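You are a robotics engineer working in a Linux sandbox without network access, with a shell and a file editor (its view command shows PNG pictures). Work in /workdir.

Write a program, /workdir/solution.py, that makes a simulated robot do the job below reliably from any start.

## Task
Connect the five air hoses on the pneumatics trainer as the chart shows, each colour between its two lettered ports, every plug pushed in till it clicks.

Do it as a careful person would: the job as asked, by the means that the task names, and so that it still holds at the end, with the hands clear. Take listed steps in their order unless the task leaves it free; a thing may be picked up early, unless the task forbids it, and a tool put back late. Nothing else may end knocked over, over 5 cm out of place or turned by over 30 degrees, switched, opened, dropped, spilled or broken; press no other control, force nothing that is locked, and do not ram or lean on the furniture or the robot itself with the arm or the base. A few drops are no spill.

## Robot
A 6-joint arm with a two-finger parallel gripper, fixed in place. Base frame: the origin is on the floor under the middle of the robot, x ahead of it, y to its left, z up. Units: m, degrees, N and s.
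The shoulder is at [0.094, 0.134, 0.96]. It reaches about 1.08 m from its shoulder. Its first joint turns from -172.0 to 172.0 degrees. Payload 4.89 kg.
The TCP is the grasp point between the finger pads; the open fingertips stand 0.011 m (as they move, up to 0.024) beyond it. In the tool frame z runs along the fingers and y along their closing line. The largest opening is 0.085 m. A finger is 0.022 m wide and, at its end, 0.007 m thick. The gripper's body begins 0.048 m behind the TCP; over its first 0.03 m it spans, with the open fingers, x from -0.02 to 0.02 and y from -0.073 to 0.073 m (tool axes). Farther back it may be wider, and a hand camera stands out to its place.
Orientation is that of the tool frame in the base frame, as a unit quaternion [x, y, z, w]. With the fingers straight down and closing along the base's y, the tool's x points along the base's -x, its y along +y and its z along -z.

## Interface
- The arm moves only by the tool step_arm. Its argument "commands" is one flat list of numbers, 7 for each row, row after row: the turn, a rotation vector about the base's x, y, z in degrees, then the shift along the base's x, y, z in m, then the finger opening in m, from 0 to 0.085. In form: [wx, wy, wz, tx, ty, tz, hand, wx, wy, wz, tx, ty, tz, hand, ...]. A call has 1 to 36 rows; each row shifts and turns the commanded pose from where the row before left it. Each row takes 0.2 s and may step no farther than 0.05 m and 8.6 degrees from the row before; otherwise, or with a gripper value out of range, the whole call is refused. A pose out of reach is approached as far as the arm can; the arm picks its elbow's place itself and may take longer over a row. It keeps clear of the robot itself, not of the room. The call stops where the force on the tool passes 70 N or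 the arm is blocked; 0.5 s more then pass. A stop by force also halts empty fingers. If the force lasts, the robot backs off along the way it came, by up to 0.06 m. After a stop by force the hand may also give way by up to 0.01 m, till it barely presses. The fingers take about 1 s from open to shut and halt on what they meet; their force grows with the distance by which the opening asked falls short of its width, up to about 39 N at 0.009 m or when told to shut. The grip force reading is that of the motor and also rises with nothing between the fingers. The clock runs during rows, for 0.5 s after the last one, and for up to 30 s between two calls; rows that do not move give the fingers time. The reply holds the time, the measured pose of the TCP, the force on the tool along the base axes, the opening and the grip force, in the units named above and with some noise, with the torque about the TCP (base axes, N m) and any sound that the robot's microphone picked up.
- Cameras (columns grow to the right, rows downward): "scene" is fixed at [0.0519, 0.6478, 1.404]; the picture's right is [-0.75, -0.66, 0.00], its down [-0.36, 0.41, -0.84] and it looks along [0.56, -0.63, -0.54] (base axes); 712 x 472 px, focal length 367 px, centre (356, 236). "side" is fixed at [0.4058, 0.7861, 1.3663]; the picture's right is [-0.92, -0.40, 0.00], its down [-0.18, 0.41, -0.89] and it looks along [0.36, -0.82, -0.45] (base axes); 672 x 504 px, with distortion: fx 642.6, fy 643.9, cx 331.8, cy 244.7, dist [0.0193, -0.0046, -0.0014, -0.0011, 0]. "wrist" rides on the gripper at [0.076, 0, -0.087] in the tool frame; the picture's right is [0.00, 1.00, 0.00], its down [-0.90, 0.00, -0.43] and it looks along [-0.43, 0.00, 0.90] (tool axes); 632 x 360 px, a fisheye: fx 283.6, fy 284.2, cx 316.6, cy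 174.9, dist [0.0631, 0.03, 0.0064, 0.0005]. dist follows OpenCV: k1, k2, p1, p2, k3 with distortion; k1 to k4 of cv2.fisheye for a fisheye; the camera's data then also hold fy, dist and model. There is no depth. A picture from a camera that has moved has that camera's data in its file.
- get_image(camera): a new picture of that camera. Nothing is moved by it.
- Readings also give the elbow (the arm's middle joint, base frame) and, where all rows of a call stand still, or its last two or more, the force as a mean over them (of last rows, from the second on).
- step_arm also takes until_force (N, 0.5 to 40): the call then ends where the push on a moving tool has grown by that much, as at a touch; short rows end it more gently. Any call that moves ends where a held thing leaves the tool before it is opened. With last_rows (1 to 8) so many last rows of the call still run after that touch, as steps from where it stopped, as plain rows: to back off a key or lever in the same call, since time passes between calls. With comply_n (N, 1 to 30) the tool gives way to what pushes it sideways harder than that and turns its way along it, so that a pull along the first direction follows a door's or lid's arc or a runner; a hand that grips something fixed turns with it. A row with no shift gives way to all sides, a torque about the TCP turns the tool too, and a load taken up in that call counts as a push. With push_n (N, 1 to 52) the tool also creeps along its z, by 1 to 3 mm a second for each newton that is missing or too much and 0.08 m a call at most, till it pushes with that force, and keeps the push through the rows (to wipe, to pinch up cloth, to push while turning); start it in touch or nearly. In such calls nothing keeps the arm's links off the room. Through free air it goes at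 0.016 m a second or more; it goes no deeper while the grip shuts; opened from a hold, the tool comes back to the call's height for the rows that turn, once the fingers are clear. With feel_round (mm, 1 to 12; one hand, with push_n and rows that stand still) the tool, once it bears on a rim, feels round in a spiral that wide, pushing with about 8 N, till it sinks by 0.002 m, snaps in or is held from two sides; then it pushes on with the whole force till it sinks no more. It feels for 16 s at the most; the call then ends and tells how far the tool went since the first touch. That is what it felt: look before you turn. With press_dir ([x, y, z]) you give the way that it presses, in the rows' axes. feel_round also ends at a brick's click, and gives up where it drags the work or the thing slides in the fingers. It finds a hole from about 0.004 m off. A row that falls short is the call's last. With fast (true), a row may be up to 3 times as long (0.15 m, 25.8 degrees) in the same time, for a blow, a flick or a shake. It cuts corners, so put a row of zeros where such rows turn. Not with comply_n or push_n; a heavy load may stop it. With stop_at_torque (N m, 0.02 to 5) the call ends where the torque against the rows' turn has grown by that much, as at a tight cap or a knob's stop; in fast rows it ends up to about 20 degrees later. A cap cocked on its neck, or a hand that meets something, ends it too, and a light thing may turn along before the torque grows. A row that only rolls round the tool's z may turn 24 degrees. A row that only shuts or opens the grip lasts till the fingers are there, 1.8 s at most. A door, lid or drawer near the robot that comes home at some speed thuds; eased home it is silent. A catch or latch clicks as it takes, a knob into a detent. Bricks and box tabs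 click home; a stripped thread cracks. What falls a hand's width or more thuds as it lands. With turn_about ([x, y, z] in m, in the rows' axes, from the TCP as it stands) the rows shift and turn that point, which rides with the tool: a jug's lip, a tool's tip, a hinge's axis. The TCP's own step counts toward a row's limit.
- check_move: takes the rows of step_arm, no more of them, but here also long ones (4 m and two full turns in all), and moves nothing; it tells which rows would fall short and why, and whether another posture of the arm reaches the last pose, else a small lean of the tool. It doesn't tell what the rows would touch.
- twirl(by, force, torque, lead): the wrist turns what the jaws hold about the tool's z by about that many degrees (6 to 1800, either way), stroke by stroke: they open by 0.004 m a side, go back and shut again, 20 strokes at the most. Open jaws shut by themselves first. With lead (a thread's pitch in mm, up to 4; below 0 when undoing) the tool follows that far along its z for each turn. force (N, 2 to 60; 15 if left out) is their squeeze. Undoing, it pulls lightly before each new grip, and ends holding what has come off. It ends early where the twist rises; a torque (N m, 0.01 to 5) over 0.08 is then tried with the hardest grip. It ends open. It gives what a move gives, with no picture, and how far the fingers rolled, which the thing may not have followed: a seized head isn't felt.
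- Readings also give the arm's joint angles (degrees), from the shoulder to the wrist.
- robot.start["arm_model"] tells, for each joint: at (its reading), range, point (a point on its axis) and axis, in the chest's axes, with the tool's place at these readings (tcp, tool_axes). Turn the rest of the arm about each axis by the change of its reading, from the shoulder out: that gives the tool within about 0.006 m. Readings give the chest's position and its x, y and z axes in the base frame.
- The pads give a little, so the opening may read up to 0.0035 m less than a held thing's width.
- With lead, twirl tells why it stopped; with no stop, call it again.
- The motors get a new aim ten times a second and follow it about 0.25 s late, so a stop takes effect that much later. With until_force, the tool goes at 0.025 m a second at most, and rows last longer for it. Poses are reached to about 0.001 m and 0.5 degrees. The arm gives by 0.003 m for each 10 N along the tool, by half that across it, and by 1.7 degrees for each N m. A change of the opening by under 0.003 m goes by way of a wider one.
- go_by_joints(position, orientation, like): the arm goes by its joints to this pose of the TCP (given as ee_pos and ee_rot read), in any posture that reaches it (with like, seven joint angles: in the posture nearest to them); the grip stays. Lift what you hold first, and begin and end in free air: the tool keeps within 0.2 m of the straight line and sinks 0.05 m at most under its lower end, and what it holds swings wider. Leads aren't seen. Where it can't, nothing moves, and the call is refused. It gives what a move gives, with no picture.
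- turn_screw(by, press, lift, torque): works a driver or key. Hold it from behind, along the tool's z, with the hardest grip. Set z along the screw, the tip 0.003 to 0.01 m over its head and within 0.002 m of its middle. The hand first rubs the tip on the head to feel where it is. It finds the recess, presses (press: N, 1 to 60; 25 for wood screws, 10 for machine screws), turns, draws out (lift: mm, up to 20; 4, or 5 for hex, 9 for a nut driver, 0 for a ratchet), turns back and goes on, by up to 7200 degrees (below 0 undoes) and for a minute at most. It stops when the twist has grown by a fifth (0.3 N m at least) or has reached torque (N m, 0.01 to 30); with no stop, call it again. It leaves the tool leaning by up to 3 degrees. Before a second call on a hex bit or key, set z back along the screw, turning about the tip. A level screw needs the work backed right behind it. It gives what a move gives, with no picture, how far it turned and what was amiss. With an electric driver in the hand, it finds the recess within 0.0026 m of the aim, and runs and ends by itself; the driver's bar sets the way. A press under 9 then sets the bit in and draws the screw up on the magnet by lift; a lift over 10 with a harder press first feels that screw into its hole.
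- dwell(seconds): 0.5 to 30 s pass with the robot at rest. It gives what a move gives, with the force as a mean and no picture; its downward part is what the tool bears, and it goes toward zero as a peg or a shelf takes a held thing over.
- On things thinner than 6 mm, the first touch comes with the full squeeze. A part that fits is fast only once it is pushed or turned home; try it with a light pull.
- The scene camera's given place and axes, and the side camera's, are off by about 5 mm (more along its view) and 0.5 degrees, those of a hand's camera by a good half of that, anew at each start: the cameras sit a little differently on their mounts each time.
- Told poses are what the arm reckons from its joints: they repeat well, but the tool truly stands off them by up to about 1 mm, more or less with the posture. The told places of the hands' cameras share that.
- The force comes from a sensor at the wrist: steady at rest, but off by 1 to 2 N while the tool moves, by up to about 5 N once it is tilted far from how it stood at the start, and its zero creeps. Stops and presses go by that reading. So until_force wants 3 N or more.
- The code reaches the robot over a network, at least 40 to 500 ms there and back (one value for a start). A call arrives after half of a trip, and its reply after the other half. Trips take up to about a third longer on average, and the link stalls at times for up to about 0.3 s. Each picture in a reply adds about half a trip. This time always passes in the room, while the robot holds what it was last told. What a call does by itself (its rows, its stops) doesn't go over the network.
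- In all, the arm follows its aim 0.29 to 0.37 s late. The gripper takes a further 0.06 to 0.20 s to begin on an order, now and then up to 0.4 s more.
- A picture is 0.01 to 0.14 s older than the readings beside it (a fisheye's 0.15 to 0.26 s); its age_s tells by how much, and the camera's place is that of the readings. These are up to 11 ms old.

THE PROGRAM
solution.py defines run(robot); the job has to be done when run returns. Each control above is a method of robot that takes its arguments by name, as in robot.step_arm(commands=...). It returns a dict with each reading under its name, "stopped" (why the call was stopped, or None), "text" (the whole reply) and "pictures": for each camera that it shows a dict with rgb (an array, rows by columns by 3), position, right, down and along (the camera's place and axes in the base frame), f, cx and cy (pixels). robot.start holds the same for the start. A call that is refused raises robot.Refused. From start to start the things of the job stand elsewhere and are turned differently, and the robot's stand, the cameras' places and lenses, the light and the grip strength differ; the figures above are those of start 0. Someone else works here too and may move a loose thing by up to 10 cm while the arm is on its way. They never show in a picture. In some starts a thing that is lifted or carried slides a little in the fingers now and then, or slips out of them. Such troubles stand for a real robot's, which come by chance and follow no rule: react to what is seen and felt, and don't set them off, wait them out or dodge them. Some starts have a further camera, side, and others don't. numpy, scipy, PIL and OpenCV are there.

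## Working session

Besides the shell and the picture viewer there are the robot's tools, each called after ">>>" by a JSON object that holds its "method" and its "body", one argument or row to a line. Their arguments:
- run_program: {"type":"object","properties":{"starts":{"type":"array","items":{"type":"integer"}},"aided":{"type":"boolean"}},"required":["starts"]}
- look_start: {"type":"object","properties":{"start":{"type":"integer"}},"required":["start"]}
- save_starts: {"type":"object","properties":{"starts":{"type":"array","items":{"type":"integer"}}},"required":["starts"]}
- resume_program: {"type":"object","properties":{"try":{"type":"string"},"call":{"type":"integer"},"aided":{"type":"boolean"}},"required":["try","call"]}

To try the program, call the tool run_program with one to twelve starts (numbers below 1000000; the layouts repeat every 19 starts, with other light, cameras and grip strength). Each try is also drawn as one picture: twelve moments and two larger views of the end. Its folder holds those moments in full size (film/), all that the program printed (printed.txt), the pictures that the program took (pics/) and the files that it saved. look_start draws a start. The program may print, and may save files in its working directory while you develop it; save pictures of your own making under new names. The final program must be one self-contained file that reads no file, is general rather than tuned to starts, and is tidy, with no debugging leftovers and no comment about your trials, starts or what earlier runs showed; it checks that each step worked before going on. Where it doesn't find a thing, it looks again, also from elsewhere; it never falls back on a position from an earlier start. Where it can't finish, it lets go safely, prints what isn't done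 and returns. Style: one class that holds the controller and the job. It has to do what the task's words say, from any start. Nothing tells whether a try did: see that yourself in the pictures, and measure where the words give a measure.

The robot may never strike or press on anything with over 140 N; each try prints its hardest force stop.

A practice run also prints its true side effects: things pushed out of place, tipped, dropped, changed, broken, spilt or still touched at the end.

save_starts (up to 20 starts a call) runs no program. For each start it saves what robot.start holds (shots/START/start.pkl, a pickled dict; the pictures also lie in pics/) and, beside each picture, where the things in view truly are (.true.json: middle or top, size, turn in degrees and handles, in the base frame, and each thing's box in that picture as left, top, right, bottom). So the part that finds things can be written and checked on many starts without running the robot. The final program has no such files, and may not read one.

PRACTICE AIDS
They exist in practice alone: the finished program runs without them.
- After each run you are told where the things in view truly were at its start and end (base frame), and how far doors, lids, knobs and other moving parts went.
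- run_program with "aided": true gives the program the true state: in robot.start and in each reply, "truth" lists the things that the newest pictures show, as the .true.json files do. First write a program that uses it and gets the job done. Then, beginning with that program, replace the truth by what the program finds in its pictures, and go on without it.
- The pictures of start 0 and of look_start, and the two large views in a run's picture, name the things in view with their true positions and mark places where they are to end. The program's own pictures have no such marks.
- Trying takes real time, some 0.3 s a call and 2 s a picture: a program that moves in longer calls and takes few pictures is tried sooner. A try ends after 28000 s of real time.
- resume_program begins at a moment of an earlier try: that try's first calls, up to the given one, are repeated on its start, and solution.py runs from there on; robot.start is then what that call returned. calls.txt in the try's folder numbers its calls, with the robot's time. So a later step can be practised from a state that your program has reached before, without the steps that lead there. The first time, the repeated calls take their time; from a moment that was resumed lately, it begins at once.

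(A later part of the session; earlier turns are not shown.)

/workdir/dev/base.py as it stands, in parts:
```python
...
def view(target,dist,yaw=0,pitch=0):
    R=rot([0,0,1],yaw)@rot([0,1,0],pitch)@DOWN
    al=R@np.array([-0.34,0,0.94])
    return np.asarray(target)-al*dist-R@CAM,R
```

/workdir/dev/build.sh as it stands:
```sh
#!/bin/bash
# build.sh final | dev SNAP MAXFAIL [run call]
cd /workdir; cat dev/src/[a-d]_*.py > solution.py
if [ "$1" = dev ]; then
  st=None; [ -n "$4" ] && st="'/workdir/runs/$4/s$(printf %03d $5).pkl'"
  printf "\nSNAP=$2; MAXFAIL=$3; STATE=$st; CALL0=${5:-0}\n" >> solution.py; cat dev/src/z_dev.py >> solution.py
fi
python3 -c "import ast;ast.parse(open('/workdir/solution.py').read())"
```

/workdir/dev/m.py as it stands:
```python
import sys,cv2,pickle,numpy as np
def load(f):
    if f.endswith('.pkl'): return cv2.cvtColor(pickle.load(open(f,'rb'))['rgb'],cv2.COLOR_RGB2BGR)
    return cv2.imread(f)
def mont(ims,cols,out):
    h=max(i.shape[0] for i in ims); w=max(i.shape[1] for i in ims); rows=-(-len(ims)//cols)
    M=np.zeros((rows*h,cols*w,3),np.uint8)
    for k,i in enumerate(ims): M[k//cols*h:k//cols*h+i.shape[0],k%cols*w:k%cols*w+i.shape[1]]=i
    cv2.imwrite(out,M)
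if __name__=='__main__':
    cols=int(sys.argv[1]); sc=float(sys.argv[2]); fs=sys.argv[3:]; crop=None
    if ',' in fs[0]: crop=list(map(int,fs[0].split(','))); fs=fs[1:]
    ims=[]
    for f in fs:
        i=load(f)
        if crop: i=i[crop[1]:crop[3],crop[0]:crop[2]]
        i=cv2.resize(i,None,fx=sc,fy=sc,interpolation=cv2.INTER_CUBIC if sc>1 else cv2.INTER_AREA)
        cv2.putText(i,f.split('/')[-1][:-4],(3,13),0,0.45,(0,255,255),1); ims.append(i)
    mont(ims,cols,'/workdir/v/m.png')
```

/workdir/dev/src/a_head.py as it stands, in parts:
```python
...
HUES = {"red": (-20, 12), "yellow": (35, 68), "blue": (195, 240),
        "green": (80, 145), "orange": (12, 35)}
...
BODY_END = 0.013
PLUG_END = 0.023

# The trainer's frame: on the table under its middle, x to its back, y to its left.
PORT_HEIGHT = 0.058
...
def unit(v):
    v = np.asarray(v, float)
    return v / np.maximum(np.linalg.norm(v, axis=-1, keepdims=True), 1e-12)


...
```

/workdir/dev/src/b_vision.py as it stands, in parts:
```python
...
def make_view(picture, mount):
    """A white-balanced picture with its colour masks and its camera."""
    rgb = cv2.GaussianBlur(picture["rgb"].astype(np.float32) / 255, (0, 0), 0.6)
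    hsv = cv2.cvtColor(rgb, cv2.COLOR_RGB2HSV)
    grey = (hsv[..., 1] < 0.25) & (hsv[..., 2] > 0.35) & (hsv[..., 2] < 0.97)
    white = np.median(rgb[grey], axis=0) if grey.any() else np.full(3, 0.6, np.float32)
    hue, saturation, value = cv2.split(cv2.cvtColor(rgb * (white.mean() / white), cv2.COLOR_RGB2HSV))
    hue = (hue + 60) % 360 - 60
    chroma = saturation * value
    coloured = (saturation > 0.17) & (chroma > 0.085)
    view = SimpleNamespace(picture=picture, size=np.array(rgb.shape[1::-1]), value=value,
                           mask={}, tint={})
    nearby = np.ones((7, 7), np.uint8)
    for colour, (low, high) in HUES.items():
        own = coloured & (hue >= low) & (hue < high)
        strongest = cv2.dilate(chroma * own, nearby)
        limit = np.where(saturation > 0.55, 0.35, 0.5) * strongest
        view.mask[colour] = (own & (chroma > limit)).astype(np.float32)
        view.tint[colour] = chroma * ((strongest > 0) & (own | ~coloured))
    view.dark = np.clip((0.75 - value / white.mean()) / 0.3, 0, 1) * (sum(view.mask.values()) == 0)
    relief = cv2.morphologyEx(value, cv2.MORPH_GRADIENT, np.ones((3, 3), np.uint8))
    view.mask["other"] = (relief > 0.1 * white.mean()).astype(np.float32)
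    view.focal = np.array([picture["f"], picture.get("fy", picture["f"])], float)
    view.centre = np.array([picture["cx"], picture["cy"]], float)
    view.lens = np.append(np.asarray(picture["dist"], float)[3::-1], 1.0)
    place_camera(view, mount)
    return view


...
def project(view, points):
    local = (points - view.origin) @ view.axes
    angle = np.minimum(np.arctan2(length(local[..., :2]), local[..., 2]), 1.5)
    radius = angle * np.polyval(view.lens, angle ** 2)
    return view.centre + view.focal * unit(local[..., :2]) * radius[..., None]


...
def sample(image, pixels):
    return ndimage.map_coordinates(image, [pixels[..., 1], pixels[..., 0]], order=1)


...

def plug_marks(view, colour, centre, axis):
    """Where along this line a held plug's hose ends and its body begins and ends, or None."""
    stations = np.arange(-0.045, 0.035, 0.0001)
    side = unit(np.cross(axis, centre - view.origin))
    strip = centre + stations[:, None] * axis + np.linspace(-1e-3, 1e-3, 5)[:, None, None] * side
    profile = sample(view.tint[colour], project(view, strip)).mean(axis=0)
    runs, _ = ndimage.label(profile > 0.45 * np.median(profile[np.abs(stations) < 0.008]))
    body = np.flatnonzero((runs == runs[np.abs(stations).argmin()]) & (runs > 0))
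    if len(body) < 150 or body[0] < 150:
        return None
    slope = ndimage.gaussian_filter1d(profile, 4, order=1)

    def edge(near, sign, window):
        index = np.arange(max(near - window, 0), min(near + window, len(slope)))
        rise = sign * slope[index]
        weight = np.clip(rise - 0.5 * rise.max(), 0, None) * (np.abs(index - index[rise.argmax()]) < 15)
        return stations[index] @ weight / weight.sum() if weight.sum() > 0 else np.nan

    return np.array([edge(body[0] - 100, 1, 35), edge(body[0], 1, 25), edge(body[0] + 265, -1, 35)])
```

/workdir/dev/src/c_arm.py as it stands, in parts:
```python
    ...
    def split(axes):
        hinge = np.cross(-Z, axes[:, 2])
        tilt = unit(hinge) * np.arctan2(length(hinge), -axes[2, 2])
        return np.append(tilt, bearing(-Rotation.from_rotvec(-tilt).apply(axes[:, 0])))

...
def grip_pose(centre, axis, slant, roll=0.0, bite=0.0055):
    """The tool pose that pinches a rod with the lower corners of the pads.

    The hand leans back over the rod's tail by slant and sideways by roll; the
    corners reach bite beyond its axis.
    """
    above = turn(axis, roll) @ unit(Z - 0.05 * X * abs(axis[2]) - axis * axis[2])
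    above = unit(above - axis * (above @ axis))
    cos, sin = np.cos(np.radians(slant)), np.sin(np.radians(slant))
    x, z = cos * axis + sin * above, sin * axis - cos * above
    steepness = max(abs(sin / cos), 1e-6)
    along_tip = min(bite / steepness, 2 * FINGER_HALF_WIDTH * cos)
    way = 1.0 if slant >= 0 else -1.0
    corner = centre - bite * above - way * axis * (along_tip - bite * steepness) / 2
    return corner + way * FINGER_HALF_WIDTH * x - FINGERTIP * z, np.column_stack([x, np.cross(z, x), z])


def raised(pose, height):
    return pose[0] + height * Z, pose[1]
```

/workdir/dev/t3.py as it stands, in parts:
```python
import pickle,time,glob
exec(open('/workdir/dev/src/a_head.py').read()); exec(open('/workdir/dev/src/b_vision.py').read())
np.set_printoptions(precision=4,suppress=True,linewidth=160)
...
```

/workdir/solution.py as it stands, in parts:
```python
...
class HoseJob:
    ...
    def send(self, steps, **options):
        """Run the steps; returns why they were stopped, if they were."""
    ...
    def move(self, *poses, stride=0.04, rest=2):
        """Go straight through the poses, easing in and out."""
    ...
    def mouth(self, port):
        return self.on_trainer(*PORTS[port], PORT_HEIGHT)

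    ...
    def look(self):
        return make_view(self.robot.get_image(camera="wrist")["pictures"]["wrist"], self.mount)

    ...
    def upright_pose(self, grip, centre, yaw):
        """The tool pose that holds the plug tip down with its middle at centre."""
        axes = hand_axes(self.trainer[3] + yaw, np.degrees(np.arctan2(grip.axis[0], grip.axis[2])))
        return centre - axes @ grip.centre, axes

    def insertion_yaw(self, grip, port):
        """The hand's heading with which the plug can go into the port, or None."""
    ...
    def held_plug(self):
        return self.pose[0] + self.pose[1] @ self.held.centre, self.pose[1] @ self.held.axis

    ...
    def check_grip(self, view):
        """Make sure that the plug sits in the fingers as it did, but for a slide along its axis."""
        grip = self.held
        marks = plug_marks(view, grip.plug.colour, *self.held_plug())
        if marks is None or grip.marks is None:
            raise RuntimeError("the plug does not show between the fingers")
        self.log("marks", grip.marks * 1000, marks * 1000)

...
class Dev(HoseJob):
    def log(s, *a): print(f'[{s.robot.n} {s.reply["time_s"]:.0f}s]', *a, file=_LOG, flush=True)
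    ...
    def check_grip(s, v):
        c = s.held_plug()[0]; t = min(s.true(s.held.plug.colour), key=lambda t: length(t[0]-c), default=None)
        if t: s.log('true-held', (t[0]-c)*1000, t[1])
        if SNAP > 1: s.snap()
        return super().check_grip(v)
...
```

>>> {"method": "run_program", "body": {
  "starts": [9],
  "aided": true
}}

```text
start 9: the program ran to its end; ended at 265 s after 126 calls; force stops 0; side effects: air green hose c is still touched; picture: runs/007_start9/film.png
truly, at the start (base frame, m): red air hose middle [0.736, -0.233, 0.853]; red hose plug middle [0.639, -0.214, 0.856], turned -176.0 degrees; red hose plug middle [0.64, -0.254, 0.856], turned 158.0 degrees; yellow air hose middle [0.745, 0.379, 0.853]; yellow hose plug middle [0.648, 0.4, 0.856], turned 179.0 degrees; yellow hose plug middle [0.648, 0.36, 0.856], turned 175.0 degrees; blue air hose middle [0.817, -0.345, 0.853]; blue hose plug middle [0.733, -0.295, 0.856], turned 161.0 degrees; blue hose plug middle [0.72, -0.333, 0.856], turned -178.0 degrees; green air hose middle [0.798, 0.458, 0.853]; green hose plug middle [0.703, 0.48, 0.856], turned 168.0 degrees; green hose plug middle [0.702, 0.44, 0.856], turned 166.0 degrees; orange air hose middle [0.78, 0.305, 0.853]; orange hose plug middle [0.684, 0.325, 0.856], turned -179.0 degrees; orange hose plug middle [0.684, 0.286, 0.856], turned 174.0 degrees; pneumatics trainer middle [0.68, 0.032, 0.879], turned -94.0 degrees
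truly, at the end (base frame, m): red air hose middle [0.737, -0.232, 0.853]; red hose plug middle [0.641, -0.213, 0.856], turned 93.0 degrees; red hose plug middle [0.64, -0.254, 0.856], turned 118.0 degrees; yellow air hose middle [0.745, 0.384, 0.853]; yellow hose plug middle [0.649, 0.401, 0.856], turned 136.0 degrees; yellow hose plug middle [0.648, 0.36, 0.856], turned -150.0 degrees; blue air hose middle [0.817, -0.345, 0.853]; blue hose plug middle [0.733, -0.295, 0.856], turned 161.0 degrees; blue hose plug middle [0.72, -0.333, 0.856], turned -178.0 degrees; green air hose middle [0.588, -0.155, 0.903]; green hose plug middle [0.571, -0.302, 0.857], turned -6.0 degrees; green hose plug middle [0.63, -0.07, 0.938], turned -94.0 degrees; orange air hose middle [0.78, 0.314, 0.853]; orange hose plug middle [0.684, 0.328, 0.856], turned 136.0 degrees; orange hose plug middle [0.683, 0.287, 0.856], turned 176.0 degrees; pneumatics trainer middle [0.68, 0.032, 0.879], turned -94.0 degrees
green hose: the plug does not show between the fingers
green hose: the plug does not show between the fingers
Traceback (most recent call last):
  File "solution.py", line 1005, in check_grip
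    raise RuntimeError("the plug does not show between the fingers")
RuntimeError: the plug does not show between the fingers

During handling of the above exception, another exception occurred:

Traceback (most recent call last):
  File "solution.py", line 1209, in advance
    if s.fails > MAXFAIL: raise KeyError('too many failures')
                          ^^^^^^^^^^^^^^^^^^^^^^^^^^^^^^^^^^^
KeyError: 'too many failures'
filled 0 fails 3 real 236
```

```bash
cd /workdir && cat $(ls -d runs/*|tail -1)/log.txt
```

```text
[27 46s] survey [ 0.6805  0.0312  0.8503 -3.903 ] [-0.0013  0.003   0.0039 -0.0012 -0.0001 -0.0051] {'red': ['E', 'A'], 'yellow': ['F', 'G'], 'blue': ['H', 'B'], 'green': ['J', 'C'], 'orange': ['K', 'D']}
[27 46s] === advance green  real 36
[31 52s] plug [0.7032 0.4796 0.8568] [-0.9997  0.0251 -0.    ] 1.08 local [-0.008  0.449  0.006] ([0.703, 0.48, 0.856], 90)
[31 52s] plug [0.7025 0.4396 0.8568] [-0.9998  0.0197  0.    ] 1.08 local [-0.006  0.409  0.006] ([0.702, 0.44, 0.856], 90)
[31 52s] pick [0.7032 0.4796 0.8568] slant 0 roll 0 0.03 pinch 0.0
[40 66s] held [ 0.0002 -0.      0.0186] [ 1.     -0.     -0.0019] 0.0149 23.6
[40 66s] rest [0.654  0.5242 0.8568] [-0.7075  0.7067  0.    ]
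[45 78s] === advance green  real 61
[51 86s] plug [0.6436 0.4371 0.8568] [-0.9857  0.1687 -0.    ] 1.08 local [-0.064  0.402  0.006] ([0.644, 0.437, 0.856], 90)
[51 86s] plug [0.6557 0.5231 0.8568] [-0.8665  0.4992 -0.    ] 1.06 local [-0.058  0.489  0.006] ([0.655, 0.523, 0.856], 90)
[51 86s] pick [0.6436 0.4371 0.8568] slant 45 roll 0 0.03 pinch 0.0
[60 102s] held [-0.007   0.      0.0205] [0.7091 0.     0.7051] 0.0152 23.6
[60 102s] tail J [ 0.5921 -0.3026  0.8568] [-0.1548 -0.988  -0.    ]
[63 117s] hanging [ 0.0924  0.0034 -0.2856] [-0.0542 -0.0181  0.285 ]
[67 130s] true-held [-0.1294  0.6422  0.6088] 1
[68 130s] snap
[68 130s] !!! FAIL the plug does not show between the fingers
[69 130s] snap
[69 130s] rest [0.6363 0.4853 0.8568] [-0.888   0.4598  0.    ]
[75 147s] === advance green  real 125
[79 152s] plug [0.6388 0.4858 0.8568] [-0.8524  0.5229 -0.    ] 1.08 local [-0.073  0.451  0.006] ([0.638, 0.486, 0.856], 90)
[79 152s] pick [0.6388 0.4858 0.8568] slant 45 roll 0 0.03 pinch 0.0
[88 168s] held [-0.007 -0.     0.02 ] [ 0.7054 -0.      0.7088] 0.0149 23.4
[88 168s] tail J [ 0.5921 -0.3026  0.8568] [-0.1548 -0.988  -0.    ]
[91 184s] hanging [ 0.052  -0.0263 -0.2852] [-0.014   0.0125  0.2849]
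[95 196s] true-held [-0.1166  0.8757  0.6857] 0
[96 196s] snap
[96 196s] !!! FAIL the plug does not show between the fingers
[97 196s] snap
[97 196s] rest [0.6404 0.5452 0.8568] [-0.6507  0.7594  0.    ]
[103 213s] === advance green  real 187
[109 222s] plug [0.6414 0.5415 0.86  ] [-0.827   0.5622  0.0034] 1.09 local [-0.074  0.506  0.01 ] ([0.642, 0.542, 0.857], 90)
[109 222s] pick [0.6414 0.5415 0.86  ] slant 45 roll 0 0.03 pinch 0.0
[117 236s] held [-0.0069  0.      0.0197] [ 0.705  -0.      0.7092] 0.0133 23.3
[117 236s] tail J [ 0.5921 -0.3026  0.8568] [-0.1548 -0.988  -0.    ]
[120 252s] hanging [ 0.0302 -0.0468 -0.2848] [0.0079 0.0333 0.2835]
[124 264s] true-held [1.9022 0.6471 0.0549] 1
[125 264s] snap
[125 264s] !!! FAIL the plug does not show between the fingers
[126 264s] snap
[126 264s] END {} {'red': 0, 'yellow': 0, 'blue': 0, 'green': 4, 'orange': 0} real 236
```

```bash
cd /workdir && R=runs/007_start9; ls $R | grep pkl | tr '\n' ' '; python3 dev/m.py 2 1 $R/c053wr.pkl $R/c059wr.pkl $R/c063wr.pkl $R/c067wr.pkl $R/c068*.pkl $R/c096*.pkl
```

```text
c003wr.pkl c005wr.pkl c007wr.pkl c009wr.pkl c011wr.pkl c013wr.pkl c015wr.pkl c017wr.pkl c019wr.pkl c021wr.pkl c023wr.pkl c025wr.pkl c027wr.pkl c029wr.pkl c031wr.pkl c033wr.pkl c039wr.pkl c047wr.pkl c049wr.pkl c051wr.pkl c053wr.pkl c059wr.pkl c063wr.pkl c067wr.pkl c068si.pkl c069si.pkl c077wr.pkl c079wr.pkl c081wr.pkl c087wr.pkl c091wr.pkl c095wr.pkl c096si.pkl c097si.pkl c105wr.pkl c107wr.pkl c109wr.pkl c111wr.pkl c116wr.pkl c120wr.pkl c124wr.pkl c125si.pkl c126si.pkl s027.pkl s045.pkl s075.pkl s103.pkl 
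```

View /workdir/v/m.png

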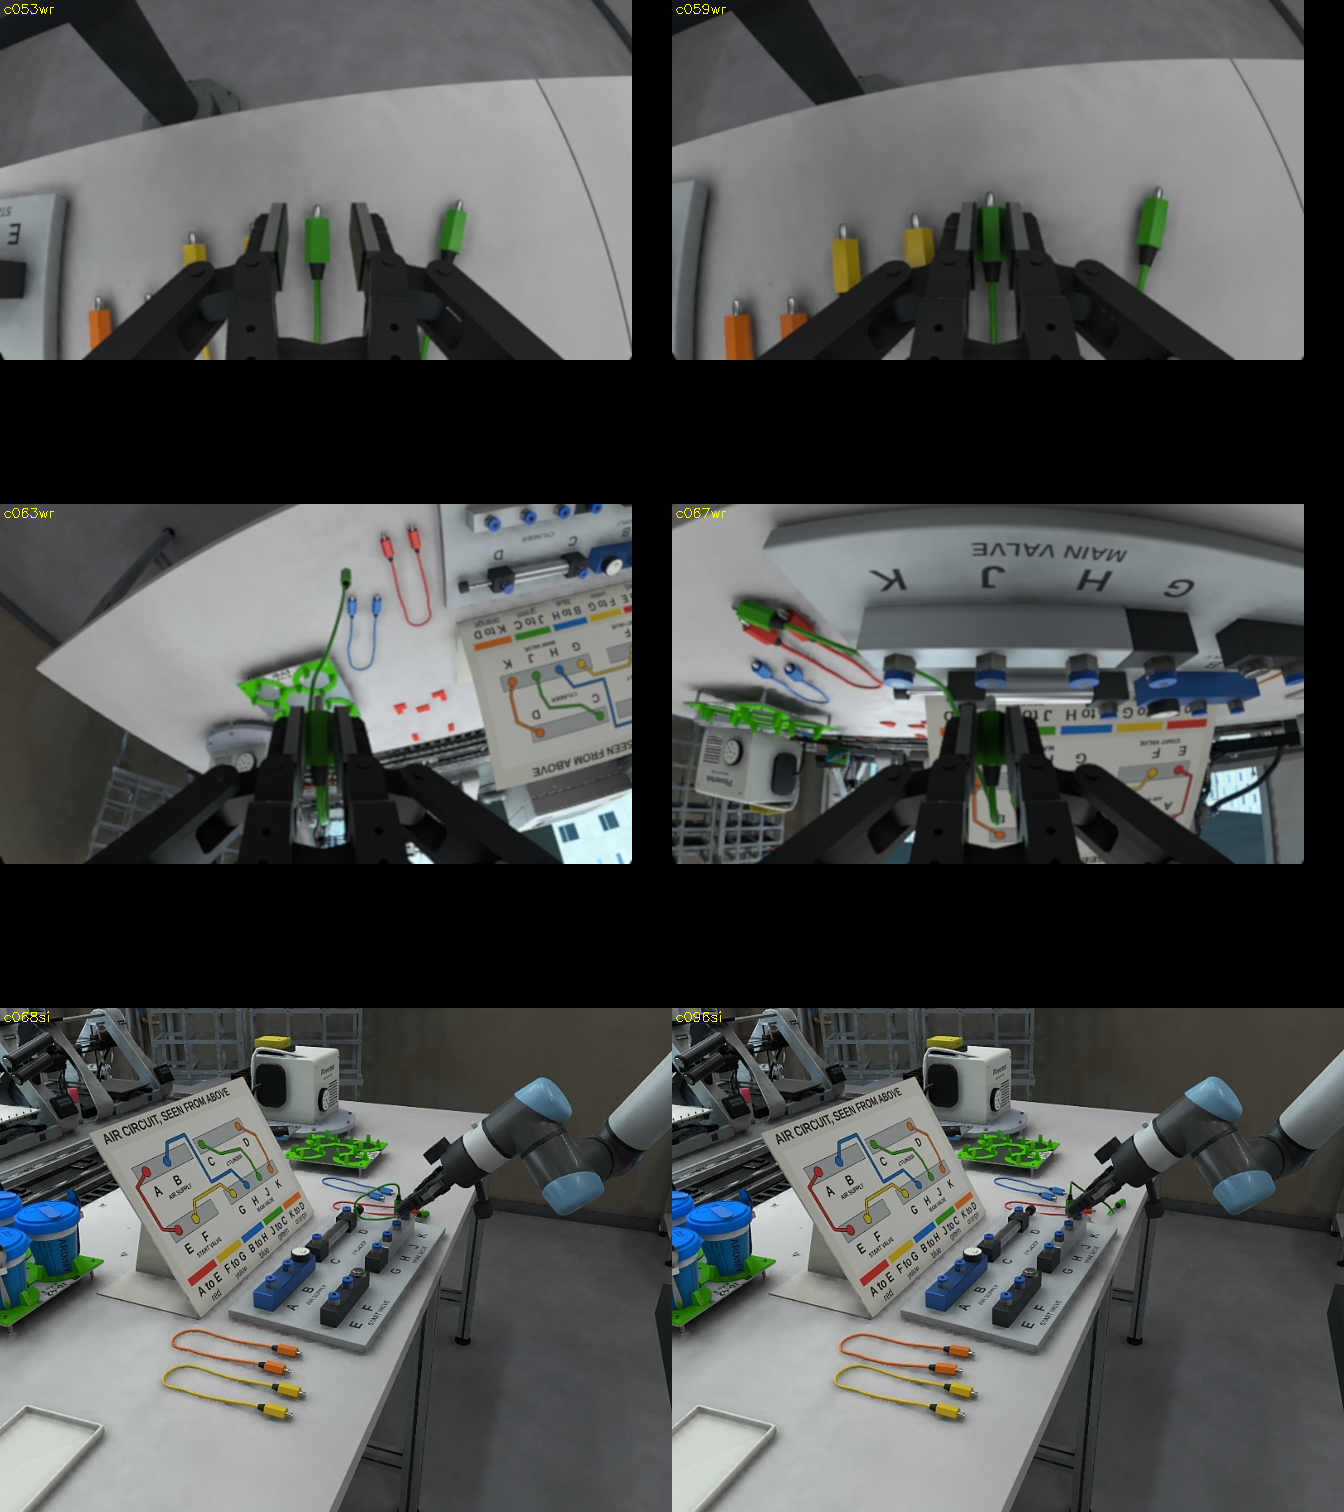

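```bash
cd /workdir && R=runs/007_start9; python3 dev/m.py 6 3 280,140,356,330 $R/c039wr.pkl $R/c059wr.pkl $R/c067wr.pkl $R/c095wr.pkl $R/c116wr.pkl $R/c124wr.pkl; python3 - <<'E'
import cv2,numpy as np
i=cv2.imread('/workdir/v/m.png'); cv2.imwrite('/workdir/v/m.png',(255*(i/255)**0.6).astype(np.uint8))
E
```

```text
(no output)
```

View /workdir/v/m.png

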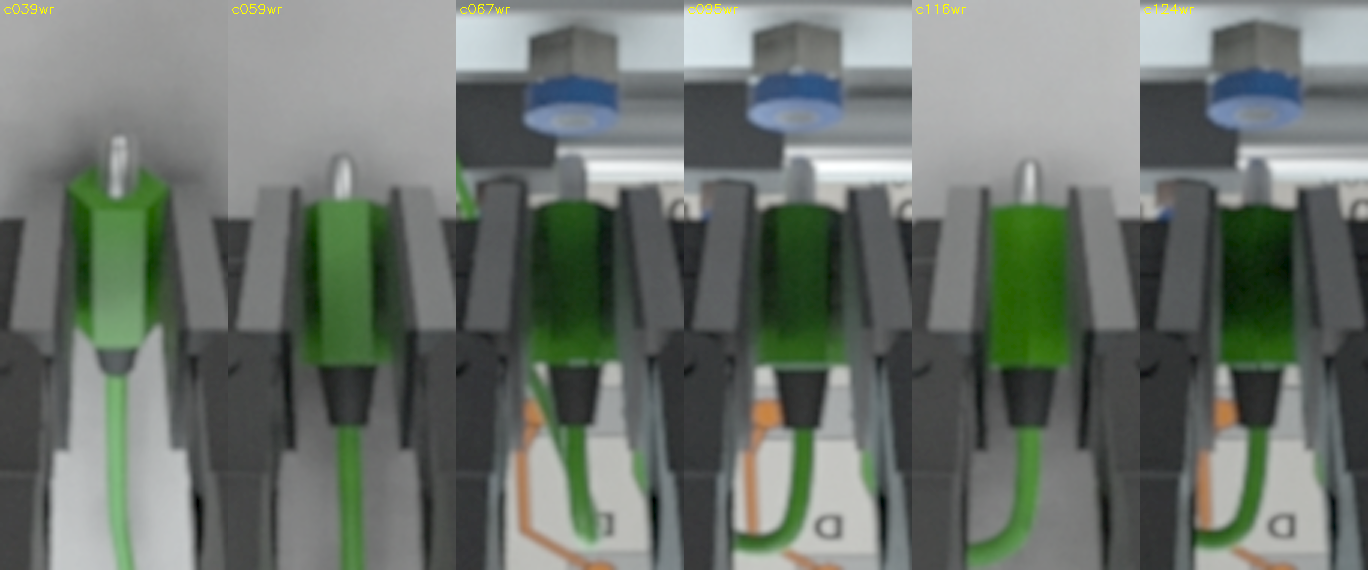

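```bash
cd /workdir && python3 - <<'E'
p='dev/src/b_vision.py'; s=open(p).read()
s=s[:s.index("def plug_marks")]+'''def plug_marks(view, colour, centre, axis):
    """Where along this line a held plug's hose ends and its body begins and ends, or None."""
    stations = np.arange(-0.045, 0.035, 0.0001)
    side = unit(np.cross(axis, centre - view.origin))
    strip = project(view, centre + stations[:, None] * axis + np.linspace(-1e-3, 1e-3, 5)[:, None, None] * side)
    mix = np.cos(np.radians(np.mean(HUES[colour]) - np.array([0, 120, 240])))
    profile = sample(view.rgb @ mix, strip).mean(axis=0)
    slope = ndimage.gaussian_filter1d(profile, 4, order=1)
    pattern = ((-PLUG_END, -1), (-BODY_END, 1), (BODY_END, -1))
    shifts = np.arange(-0.013, 0.013, 0.0002)
    strengths = [np.interp(station + shifts, stations, ndimage.maximum_filter1d(sign * slope, 21))
                 for station, sign in pattern]
    match = np.cbrt(np.prod(np.clip(strengths, 0, None), axis=0))
    if match.max() < 0.001:
        return None
    marks = []
    for station, sign in pattern:
        rise = sign * slope * (np.abs(stations - station - shifts[match.argmax()]) < 0.003)
        weight = np.clip(rise - 0.6 * rise.max(), 0, None) * (np.abs(stations - stations[rise.argmax()]) < 0.0015)
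        marks.append(stations @ weight / weight.sum())
    return np.array(marks)


'''
s=s.replace("size=np.array(rgb.shape[1::-1]), value=value,","size=np.array(rgb.shape[1::-1]), rgb=rgb,")
s=s.replace("""    hue, saturation, value = cv2.split(cv2.cvtColor(rgb * (white.mean() / white), cv2.COLOR_RGB2HSV))
""","""    rgb *= white.mean() / white
    hue, saturation, value = cv2.split(cv2.cvtColor(rgb, cv2.COLOR_RGB2HSV))
""")
open(p,'w').write(s)
E
grep -n "view.value" dev/src/*; dev/build.sh dev 1 3 007_start9 45
```

```text
(no output)
```

>>> {"method": "resume_program", "body": {
  "try": "007_start9",
  "call": 45,
  "aided": true
}}

```text
start 9: the program ran to its end; ended at 618 s after 178 calls; force stops 0; side effects: air trainer is still touched; air green hose j is still touched; picture: runs/008_start9/film.png
truly, at the start (base frame, m): red air hose middle [0.736, -0.233, 0.853]; red hose plug middle [0.639, -0.214, 0.856], turned -176.0 degrees; red hose plug middle [0.64, -0.254, 0.856], turned 158.0 degrees; yellow air hose middle [0.745, 0.379, 0.853]; yellow hose plug middle [0.648, 0.4, 0.856], turned 179.0 degrees; yellow hose plug middle [0.648, 0.36, 0.856], turned 175.0 degrees; blue air hose middle [0.817, -0.345, 0.853]; blue hose plug middle [0.733, -0.295, 0.856], turned 161.0 degrees; blue hose plug middle [0.72, -0.333, 0.856], turned -178.0 degrees; green air hose middle [0.798, 0.458, 0.853]; green hose plug middle [0.703, 0.48, 0.856], turned 168.0 degrees; green hose plug middle [0.702, 0.44, 0.856], turned 166.0 degrees; orange air hose middle [0.78, 0.305, 0.853]; orange hose plug middle [0.684, 0.325, 0.856], turned -179.0 degrees; orange hose plug middle [0.684, 0.286, 0.856], turned 174.0 degrees; pneumatics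 trainer middle [0.68, 0.032, 0.879], turned -94.0 degrees
truly, at the end (base frame, m): red air hose middle [0.736, -0.233, 0.853]; red hose plug middle [0.639, -0.214, 0.856], turned -165.0 degrees; red hose plug middle [0.64, -0.254, 0.856], turned -156.0 degrees; yellow air hose middle [0.745, 0.385, 0.853]; yellow hose plug middle [0.649, 0.401, 0.856], turned 135.0 degrees; yellow hose plug middle [0.648, 0.371, 0.856], turned 128.0 degrees; blue air hose middle [0.817, -0.345, 0.853]; blue hose plug middle [0.733, -0.295, 0.856], turned 161.0 degrees; blue hose plug middle [0.72, -0.333, 0.856], turned -178.0 degrees; green air hose middle [0.706, -0.019, 0.937]; green hose plug middle [0.737, 0.032, 0.925], turned 26.0 degrees; green hose plug middle [0.627, -0.07, 0.923], turned -91.0 degrees; orange air hose middle [0.78, 0.305, 0.853]; orange hose plug middle [0.684, 0.325, 0.856], turned -179.0 degrees; orange hose plug middle [0.684, 0.286, 0.856], turned 174.0 degrees; pneumatics trainer middle [0.679, 0.032, 0.879], turned -94.0 degrees
green hose: the plug did not click into port J
green hose: the plug did not click into port J
green hose: the plug did not click into port C
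Traceback (most recent call last):
  File "solution.py", line 1088, in insert
    raise RuntimeError(f"the plug did not click into port {port}")
RuntimeError: the plug did not click into port C

During handling of the above exception, another exception occurred:

Traceback (most recent call last):
  File "solution.py", line 1212, in advance
    if s.fails > MAXFAIL: raise KeyError('too many failures')
                          ^^^^^^^^^^^^^^^^^^^^^^^^^^^^^^^^^^^
KeyError: 'too many failures'
filled 1 fails 4 real 565
```

```bash
cd /workdir && cat $(ls -d runs/*|tail -1)/log.txt | grep -v snap$
```

```text
[45 78s] === advance green  real 0
[51 86s] plug [0.6438 0.437  0.8568] [-0.9836  0.1803  0.    ] 1.08 local [-0.064  0.402  0.006] ([0.644, 0.437, 0.856], 90)
[51 86s] plug [0.6558 0.5232 0.8568] [-0.866   0.5001 -0.    ] 1.06 local [-0.058  0.489  0.006] ([0.655, 0.523, 0.856], 90)
[51 86s] pick [0.6438 0.437  0.8568] slant 45 roll 0 0.03 pinch 0.0
[60 102s] held [-0.0076 -0.      0.0197] [0.7078 0.     0.7064] 0.0149 24.0
[60 102s] tail J [ 0.5921 -0.3026  0.8568] [-0.1548 -0.988  -0.    ]
[63 117s] hanging [ 0.0895 -0.0156 -0.2846] [-0.051   0.0019  0.2846]
[67 130s] true-held [-1.3093 -0.0266  0.3286] 1
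[67 130s] marks [-23.145  -13.0338  14.383 ] [-23.4286 -13.4213  13.7867]
[69 135s] touch [-0.0004  0.0001 -0.0036]
[70 135s]    > ['the tool went since the first touch: [0.0005, -0.0008, -0.0042]', 'stopped in row 10: it sank and bears again, or is held from two sides; the commanded pose is now the measured one'] [2.2, 0.7, 0.1]
[70 152s] pushed [ 0.0005 -0.001  -0.0084]
[72 155s] true-held [-0.5057  0.1171  1.7371] 4
[72 155s] marks [-23.145  -13.0338  14.383 ] [-25.0497 -15.45    11.8779]
[74 161s] touch [ 0.0006 -0.0002 -0.0057]
[75 161s]    > ['the tool went since the first touch: [-0.0011, 0.0018, -0.0039]'] [-1.1, -3.2, 6.3]
[75 179s] pushed [-0.0008  0.0003 -0.0103]
[77 182s] true-held [-0.3676  1.0979  4.2186] 3
[77 182s] marks [-23.145  -13.0338  14.383 ] [-27.2097 -16.7239   9.8781]
[79 189s] touch [-0.0002 -0.0001 -0.0076]
[80 189s]    > ['the tool went since the first touch: [-0.0014, 0.0001, -0.0027]', 'stopped in row 10: it sank and bears again, or is held from two sides; the commanded pose is now the measured one'] [2.1, 0.2, 0.4]
[80 197s] pushed [-0.0013 -0.0001 -0.0098]
[80 197s] !!! FAIL the plug did not click into port J
[81 197s] rest [0.6363 0.4853 0.8568] [-0.8836  0.4683  0.    ]
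[87 214s] === advance green  real 139
[91 219s] plug [0.6413 0.4811 0.8568] [-0.5001  0.866   0.    ] 1.09 local [-0.07   0.446  0.006] ([0.641, 0.481, 0.857], 90)
[91 219s] pick [0.6413 0.4811 0.8568] slant 45 roll 0 0.03 pinch 0.0
[100 236s] held [-0.0071  0.      0.0198] [ 0.7121 -0.      0.702 ] 0.0133 23.8
[100 236s] tail J [ 0.5921 -0.3026  0.8568] [-0.1548 -0.988  -0.    ]
[103 252s] hanging [ 0.0421 -0.0366 -0.285 ] [-0.004   0.0224  0.2855]
[107 264s] true-held [-1.6088  0.2897  0.6395] 1
[107 264s] marks [-23.0655 -12.8795  14.5302] [-23.3056 -13.1377  14.1408]
[109 269s] touch [ 0.0005 -0.     -0.0023]
[110 269s]    > ['the tool went since the first touch: [-0.0016, -0.0006, -0.0053]', 'stopped in row 10: it sank and bears again, or is held from two sides; the commanded pose is now the measured one'] [1.8, 0.2, -0.1]
[110 278s] pushed [-0.0009 -0.0004 -0.0084]
[112 281s] true-held [-1.1015  0.2722  0.5427] 1
[112 281s] marks [-23.0655 -12.8795  14.5302] [-23.3482 -13.1535  14.1293]
[114 287s] touch [ 0.0006 -0.     -0.0026]
[115 287s]    > ['the tool went since the first touch: [-0.0023, -0.0004, -0.0055]', 'stopped in row 10: it sank and bears again, or is held from two sides; the commanded pose is now the measured one'] [1.7, 1.4, 0.4]
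[115 296s] pushed [-0.0007 -0.0003 -0.0084]
[117 300s] true-held [-1.2073  0.5207  0.5382] 2
[117 300s] marks [-23.0655 -12.8795  14.5302] [-23.0931 -12.7785  14.2485]
[119 305s] touch [ 0.0008 -0.0001 -0.0034]
[120 305s]    > ['the tool went since the first touch: [-0.0006, 0.0006, -0.0044]', 'stopped in row 10: it sank and bears again, or is held from two sides; the commanded pose is now the measured one'] [2.3, 1.6, 0.6]
[120 317s] pushed [ 0.0003  0.0003 -0.0081]
[120 317s] !!! FAIL the plug did not click into port J
[121 317s] rest [0.6404 0.5452 0.8568] [-0.3494  0.937   0.    ]
[127 334s] === advance green  real 270
[133 343s] plug [0.6399 0.5441 0.8647] [-0.2773  0.8182 -0.5036] 1.06 local [-0.075  0.509  0.014] ([0.64, 0.545, 0.863], 58)
[133 343s] pick [0.6399 0.5441 0.8647] slant 45 roll 0 0.03 pinch 0.0
[141 358s] held [-0.0069  0.      0.0197] [ 0.7064 -0.      0.7079] 0.0133 23.6
[141 358s] tail J [ 0.5921 -0.3026  0.8568] [-0.1548 -0.988  -0.    ]
[145 375s] hanging [ 0.0516 -0.0158 -0.2849] [-0.0136  0.0024  0.2844]
[149 387s] true-held [0.6163 0.7073 0.3244] 2
[149 387s] marks [-23.3519 -13.2805  13.7212] [-23.1582 -13.1915  13.7442]
[151 392s] touch [-0.0004 -0.0004 -0.0015]
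[152 392s]    > ['the tool went since the first touch: [-0.0032, 0.0002, -0.0086]', 'heard: snap', 'stopped in row 10: it sank and bears again, or is held from two sides; the commanded pose is now the measured one'] [2.3, 0.8, 0.4]
[152 397s] pushed [-0.0029 -0.0006 -0.0096]
[155 402s] inserted J
[156 402s] === advance green J real 328
[160 409s] plug [ 0.5891 -0.3085  0.8568] [-0.0494 -0.9988 -0.    ] 1.09 local [-0.068 -0.345  0.006] ([0.589, -0.308, 0.857], 90)
[160 409s] pick [ 0.5891 -0.3085  0.8568] slant 45 roll 0 0.03 pinch 0.0
[169 426s] held [-0.007   0.      0.0198] [0.7107 0.     0.7035] 0.0139 23.9
[173 439s] true-held [-1.7152  0.4223  1.3249] 1
[173 439s] marks [-23.1987 -12.9738  14.426 ] [-23.9873 -13.6782  13.3297]
[175 444s] touch [-0.0003 -0.     -0.0042]
[176 444s]    > ['the tool went since the first touch: [-0.0019, -0.0003, -0.0038]', 'stopped in row 10: it sank and bears again, or is held from two sides; the commanded pose is now the measured one'] [2.1, 1.6, -0.2]
[176 460s] pushed [-0.0016 -0.0007 -0.0073]
[178 463s] true-held [-0.411   0.1787  1.1259] 3
[178 463s] marks [-23.1987 -12.9738  14.426 ] [-24.112  -14.2749  12.8016]
[180 468s] touch [ 0.0003 -0.0003 -0.004 ]
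[181 468s]    > ['the tool went since the first touch: [-0.0012, 0.0004, -0.003]', 'stopped in row 10: it sank and bears again, or is held from two sides; the commanded pose is now the measured one'] [2.2, 1.1, 1.0]
[181 483s] pushed [-0.0006 -0.0001 -0.0074]
[183 487s] true-held [-0.1695 -0.1918  1.4097] 6
[183 487s] marks [-23.1987 -12.9738  14.426 ] [-24.5572 -15.1749  12.0483]
[185 492s] touch [ 0.0007 -0.0002 -0.0038]
[186 492s]    > ['the tool went since the first touch: [-0.0017, 0.0003, -0.003]', 'stopped in row 10: it sank and bears again, or is held from two sides; the commanded pose is now the measured one'] [2.2, 1.7, 1.2]
[186 501s] pushed [-0.0008 -0.0002 -0.0074]
[186 501s] !!! FAIL the plug did not click into port C
[187 501s] rest [ 0.673  -0.299   0.8568] [-0.0693 -0.9976  0.    ]
[193 520s] === advance green J real 461
[197 527s] plug [ 0.6769 -0.2819  0.8568] [-0.7139 -0.7002 -0.    ] 1.07 local [ 0.018 -0.313  0.006] ([0.677, -0.281, 0.857], 89)
[197 527s] pick [ 0.6769 -0.2819  0.8568] slant 45 roll 0 0.03 pinch 0.0
[206 542s] held [-0.0075 -0.      0.02  ] [ 0.7079 -0.      0.7063] 0.0149 23.7
[209 554s] true-held [-0.9486  0.2486  0.9489] 1
[209 554s] marks [-22.9538 -12.8536  14.6539] [-23.4901 -13.3306  13.8011]
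[211 559s] touch [ 0.0002 -0.0005 -0.0038]
[212 559s]    > ['the tool went since the first touch: [-0.0007, -0.0013, -0.0043]', 'stopped in row 10: it sank and bears again, or is held from two sides; the commanded pose is now the measured one'] [2.1, 0.9, 0.4]
[212 576s] pushed [-0.0002 -0.0013 -0.0081]
[214 580s] true-held [-0.7882  0.476   1.7632] 4
[214 580s] marks [-22.9538 -12.8536  14.6539] [-25.0034 -15.2337  12.0001]
[216 586s] touch [ 0.0003 -0.0004 -0.0054]
[217 586s]    > ['the tool went since the first touch: [-0.0001, -0.0002, -0.004]', 'stopped in row 10: it sank and bears again, or is held from two sides; the commanded pose is now the measured one'] [1.9, 0.8, 1.9]
[217 601s] pushed [ 0.0006 -0.0009 -0.0095]
[219 605s] true-held [-1.0643  0.6725  2.1157] 4
[219 605s] marks [-22.9538 -12.8536  14.6539] [-25.4073 -15.6062  11.848 ]
[221 610s] touch [ 0.0006 -0.0005 -0.0039]
[222 610s]    > ['the tool went since the first touch: [-0.0034, -0.0002, -0.0043]', 'stopped in row 10: it sank and bears again, or is held from two sides; the commanded pose is now the measured one'] [3.3, 0.8, 0.9]
[222 617s] pushed [-0.0024 -0.0006 -0.0091]
[222 617s] !!! FAIL the plug did not click into port C
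[223 617s] END {'J': 'green'} {'red': 0, 'yellow': 0, 'blue': 0, 'green': 7, 'orange': 0} real 565
```

```bash
cd /workdir && python3 - <<'E'
p='dev/src/c_arm.py'; s=open(p).read()
s=s.replace('''    corners reach bite beyond its axis.
''','''    corners reach bite beyond its axis.  The pads sit behind its middle, so that
    they stay clear of the port when a plug is home.
''')
s=s.replace("corner = centre - bite * above - way * axis * (along_tip - bite * steepness) / 2","corner = centre - bite * above - axis * (GRIP_SETBACK + way * (along_tip - bite * steepness) / 2)")
open(p,'w').write(s)
p='dev/src/a_head.py'; s=open(p).read()
s=s.replace("PLUG_END = 0.023\n","PLUG_END = 0.023\nGRIP_SETBACK = 0.0055\n")
open(p,'w').write(s)
E
dev/build.sh dev 1 0 007_start9 45; cat >> solution.py <<'E'

def _ins(s,port):
    g=s.held; yaw=s.insertion_yaw(g,port); g.port=port
    hover=s.upright_pose(g,s.mouth(port)+(PLUG_END+0.006)*Z,yaw)
    s.move(raised(hover,0.03),hover,stride=0.015); s.check_grip(s.look())
    for dx,dy in ((6,0),(3,0),(-2,0),(0,2),(0,-2),(1,0)):
        o=np.array([dx,dy,0])/1000
        s.move((hover[0]+o-0.004*Z,hover[1])); L=[]
        for k in range(20):
            s.send(np.array([[0,0,0,0,0,-0.001]]+[[0]*6]*3)); f=s.reply['mean force']
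            d=(s.held_plug()[0]-PLUG_END*Z-s.mouth(port))*1000
            L.append((round(d[2],1).item(),*np.round(f,1).tolist(),*(['SNAP'] if 'heard' in s.reply else [])))
            if f[2]>(6 if (dx,dy)!=(1,0) else 22): break
        s.log(dx,dy,L)
        if (dx,dy)!=(1,0): s.move(raised(s.pose,0.012)); s.check_grip(s.look())
    s.check_grip(s.look())
    L=[]
    for k in range(14):
        s.send(np.array([[0,0,0,0,0,0.001]]+[[0]*6]*3)); f=s.reply['mean force']
        d=(s.held_plug()[0]-PLUG_END*Z-s.mouth(port))*1000
        L.append((round(d[2],1).item(),*np.round(f,1).tolist(),*(['SNAP'] if 'heard' in s.reply else [])))
        if f[2]<-8: break
    s.log(L); s.check_grip(s.look())
    raise KeyError
Dev.insert=_ins
E
```

```text
(no output)
```

>>> {"method": "resume_program", "body": {
  "try": "007_start9",
  "call": 45,
  "aided": true
}}

```text
start 9: the program ran to its end; ended at 268 s after 107 calls; force stops 0; side effects: air green hose c is still touched; picture: runs/009_start9/film.png
truly, at the start (base frame, m): red air hose middle [0.736, -0.233, 0.853]; red hose plug middle [0.639, -0.214, 0.856], turned -176.0 degrees; red hose plug middle [0.64, -0.254, 0.856], turned 158.0 degrees; yellow air hose middle [0.745, 0.379, 0.853]; yellow hose plug middle [0.648, 0.4, 0.856], turned 179.0 degrees; yellow hose plug middle [0.648, 0.36, 0.856], turned 175.0 degrees; blue air hose middle [0.817, -0.345, 0.853]; blue hose plug middle [0.733, -0.295, 0.856], turned 161.0 degrees; blue hose plug middle [0.72, -0.333, 0.856], turned -178.0 degrees; green air hose middle [0.798, 0.458, 0.853]; green hose plug middle [0.703, 0.48, 0.856], turned 168.0 degrees; green hose plug middle [0.702, 0.44, 0.856], turned 166.0 degrees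; orange air hose middle [0.78, 0.305, 0.853]; orange hose plug middle [0.684, 0.325, 0.856], turned -179.0 degrees; orange hose plug middle [0.684, 0.286, 0.856], turned 174.0 degrees; pneumatics trainer middle [0.68, 0.032, 0.879], turned -94.0 degrees
truly, at the end (base frame, m): red air hose middle [0.736, -0.233, 0.853]; red hose plug middle [0.639, -0.214, 0.856], turned -53.0 degrees; red hose plug middle [0.64, -0.254, 0.856], turned 158.0 degrees; yellow air hose middle [0.745, 0.379, 0.853]; yellow hose plug middle [0.648, 0.4, 0.856], turned 180.0 degrees; yellow hose plug middle [0.648, 0.36, 0.856], turned 175.0 degrees; blue air hose middle [0.817, -0.345, 0.853]; blue hose plug middle [0.733, -0.295, 0.856], turned 161.0 degrees; blue hose plug middle [0.72, -0.333, 0.856], turned -178.0 degrees; green air hose middle [0.672, -0.116, 0.909]; green hose plug middle [0.615, -0.23, 0.86], turned -28.0 degrees; green hose plug middle [0.629, -0.07, 0.922], turned -5.0 degrees; orange air hose middle [0.78, 0.305, 0.853]; orange hose plug middle [0.684, 0.325, 0.856], turned -179.0 degrees; orange hose plug middle [0.684, 0.286, 0.856], turned 174.0 degrees; pneumatics trainer middle [0.68, 0.032, 0.879], turned -94.0 degrees
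Traceback (most recent call last):
  File "solution.py", line 1259, in _ins
    raise KeyError
KeyError
filled 0 fails 0 real 257
```

```bash
cd /workdir && cat $(ls -d runs/*|tail -1)/log.txt | grep -v snap$
```

```text
[45 78s] === advance green  real 0
[51 86s] plug [0.6438 0.437  0.8568] [-0.9844  0.1759  0.    ] 1.08 local [-0.064  0.402  0.006] ([0.644, 0.437, 0.856], 90)
[51 86s] plug [0.6558 0.5231 0.8568] [-0.8648  0.5021  0.    ] 1.07 local [-0.058  0.489  0.006] ([0.655, 0.523, 0.856], 90)
[51 86s] pick [0.6438 0.437  0.8568] slant 45 roll 0 0.03 pinch 0.0
[60 102s] held [-0.0039  0.      0.0238] [ 0.707  -0.      0.7072] 0.0149 23.6
[60 102s] tail J [ 0.5921 -0.3026  0.8568] [-0.1548 -0.988  -0.    ]
[63 117s] hanging [ 0.0896  0.0055 -0.2899] [-0.0518 -0.0196  0.2895]
[67 130s] true-held [-0.0244  0.3497  0.7288] 1
[67 130s] marks [-23.2829 -13.0795  14.3617] [-23.352  -13.2167  13.9718]
[74 143s] 6 0 [(0.9, 1.1, 1.1, -0.2), (-0.0, 1.2, 1.2, -0.0), (-1.0, 1.4, 1.2, 0.0), (-1.2, 2.2, 1.0, 2.6), (-1.2, 2.2, 0.8, 3.4), (-1.3, 1.0, 1.0, 6.5)]
[76 145s] true-held [-0.4594  0.1572  0.8182] 1
[76 145s] marks [-23.2829 -13.0795  14.3617] [-23.7585 -13.6655  13.589 ]
[87 164s] 3 0 [(1.2, 1.5, 1.1, -0.3), (0.3, 1.4, 1.2, -0.1), (-1.0, 1.5, 1.1, -0.1), (-1.4, 1.5, 1.4, 0.2), (-1.7, 1.1, 1.4, 1.8), (-2.2, -1.7, 1.1, 4.6), (-3.8, -0.9, 1.0, 4.2), (-3.9, -1.4, 0.5, 5.1), (-4.9, -0.8, 2.2, 5.9), (-5.2, -1.3, 0.9, 7.3)]
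[89 166s] true-held [-0.6276  0.4212  0.8362] 6
[89 166s] marks [-23.2829 -13.0795  14.3617] [-24.0247 -14.3465  13.1937]
[97 180s] -2 0 [(1.0, 1.9, 1.2, -0.1), (-0.2, 2.0, 1.3, -0.0), (-0.6, 2.1, 1.2, 0.0), (-1.3, 1.9, 1.2, -0.1), (-1.7, 2.2, 1.3, 2.6), (-1.7, 2.4, 1.2, 5.5), (-1.7, 0.9, -0.6, 7.7)]
[99 182s] true-held [-0.716   0.3664  0.2288] 6
[99 182s] marks [-23.2829 -13.0795  14.3617] [-23.5697 -13.8832  13.4974]
[107 197s] 0 2 [(0.9, 1.7, 0.6, -0.2), (-0.2, 1.7, 1.0, -0.4), (-1.0, 1.8, 1.1, -0.4), (-1.5, 2.0, 0.9, 1.5), (-1.7, 2.4, 1.0, 5.2), (-1.7, 2.5, 1.0, 5.6), (-1.7, 2.5, 1.4, 7.5)]
[109 199s] true-held [-1.2918  1.1096  0.7682] 6
[109 199s] marks [-23.2829 -13.0795  14.3617] [-23.8006 -14.0853  13.3319]
[117 213s] 0 -2 [(1.0, 1.8, 1.3, -0.1), (-0.2, 1.7, 1.1, 0.2), (-1.1, 1.8, 1.0, -0.0), (-1.8, 2.1, 1.3, 1.0), (-1.9, 2.0, 1.2, 4.4), (-1.9, 2.4, 1.1, 4.8), (-2.0, 2.1, 1.2, 7.5)]
[119 215s] true-held [-0.7932  0.7252  0.4836] 6
[119 215s] marks [-23.2829 -13.0795  14.3617] [-23.7545 -14.0997  13.3185]
[136 243s]    > ['heard: snap'] [2.5, 1.3, 9.3]
[140 251s] 1 0 [(1.2, 1.6, 1.4, 0.1), (0.4, 1.8, 1.2, 0.4), (-0.7, 1.7, 1.0, 0.3), (-1.7, 1.8, 1.0, 0.1), (-2.3, 2.3, 0.8, 1.1), (-2.4, 2.6, 1.0, 2.8), (-2.8, 3.3, 1.2, 5.0), (-3.6, 3.3, 1.2, 5.6), (-4.7, 4.3, 0.0, 5.6), (-5.2, 2.5, 1.1, 7.2), (-5.3, 2.7, 1.0, 8.1), (-5.8, 2.5, 1.2, 9.3), (-6.0, 2.5, 1.2, 9.8), (-6.6, 2.5, 1.2, 11.1), (-8.9, 2.6, 1.4, 9.6), (-9.4, 2.6, 1.3, 9.4, 'SNAP'), (-10.6, 2.5, 1.4, 9.7), (-10.6, 2.1, 1.5, 11.6), (-10.6, 2.0, 1.8, 13.6), (-10.6, 2.0, 1.9, 14.2)]
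[141 251s] true-held [-0.3294  0.7327  0.3307] 1
[141 251s] marks [-23.2829 -13.0795  14.3617] [-23.459  -13.3952  14.2303]
[151 268s] [(-10.6, 2.0, 1.8, 14.3), (-10.7, 2.3, 1.5, 12.4), (-10.7, 2.6, 1.4, 10.4), (-10.7, 2.8, 1.2, 8.1), (-10.7, 2.8, 0.9, 5.8), (-10.7, 3.0, 0.9, 3.5), (-10.7, 2.5, 1.1, 0.8), (-10.6, 1.7, 1.1, -3.0), (-10.6, 0.6, 1.2, -6.9), (-10.0, -0.4, 1.2, -9.0)]
[152 268s] true-held [-0.4656  0.9047  0.6419] 2
[152 268s] marks [-23.2829 -13.0795  14.3617] [-23.5738 -13.4223  14.3793]
[152 268s] END {} {'red': 0, 'yellow': 0, 'blue': 0, 'green': 3, 'orange': 0} real 257
```

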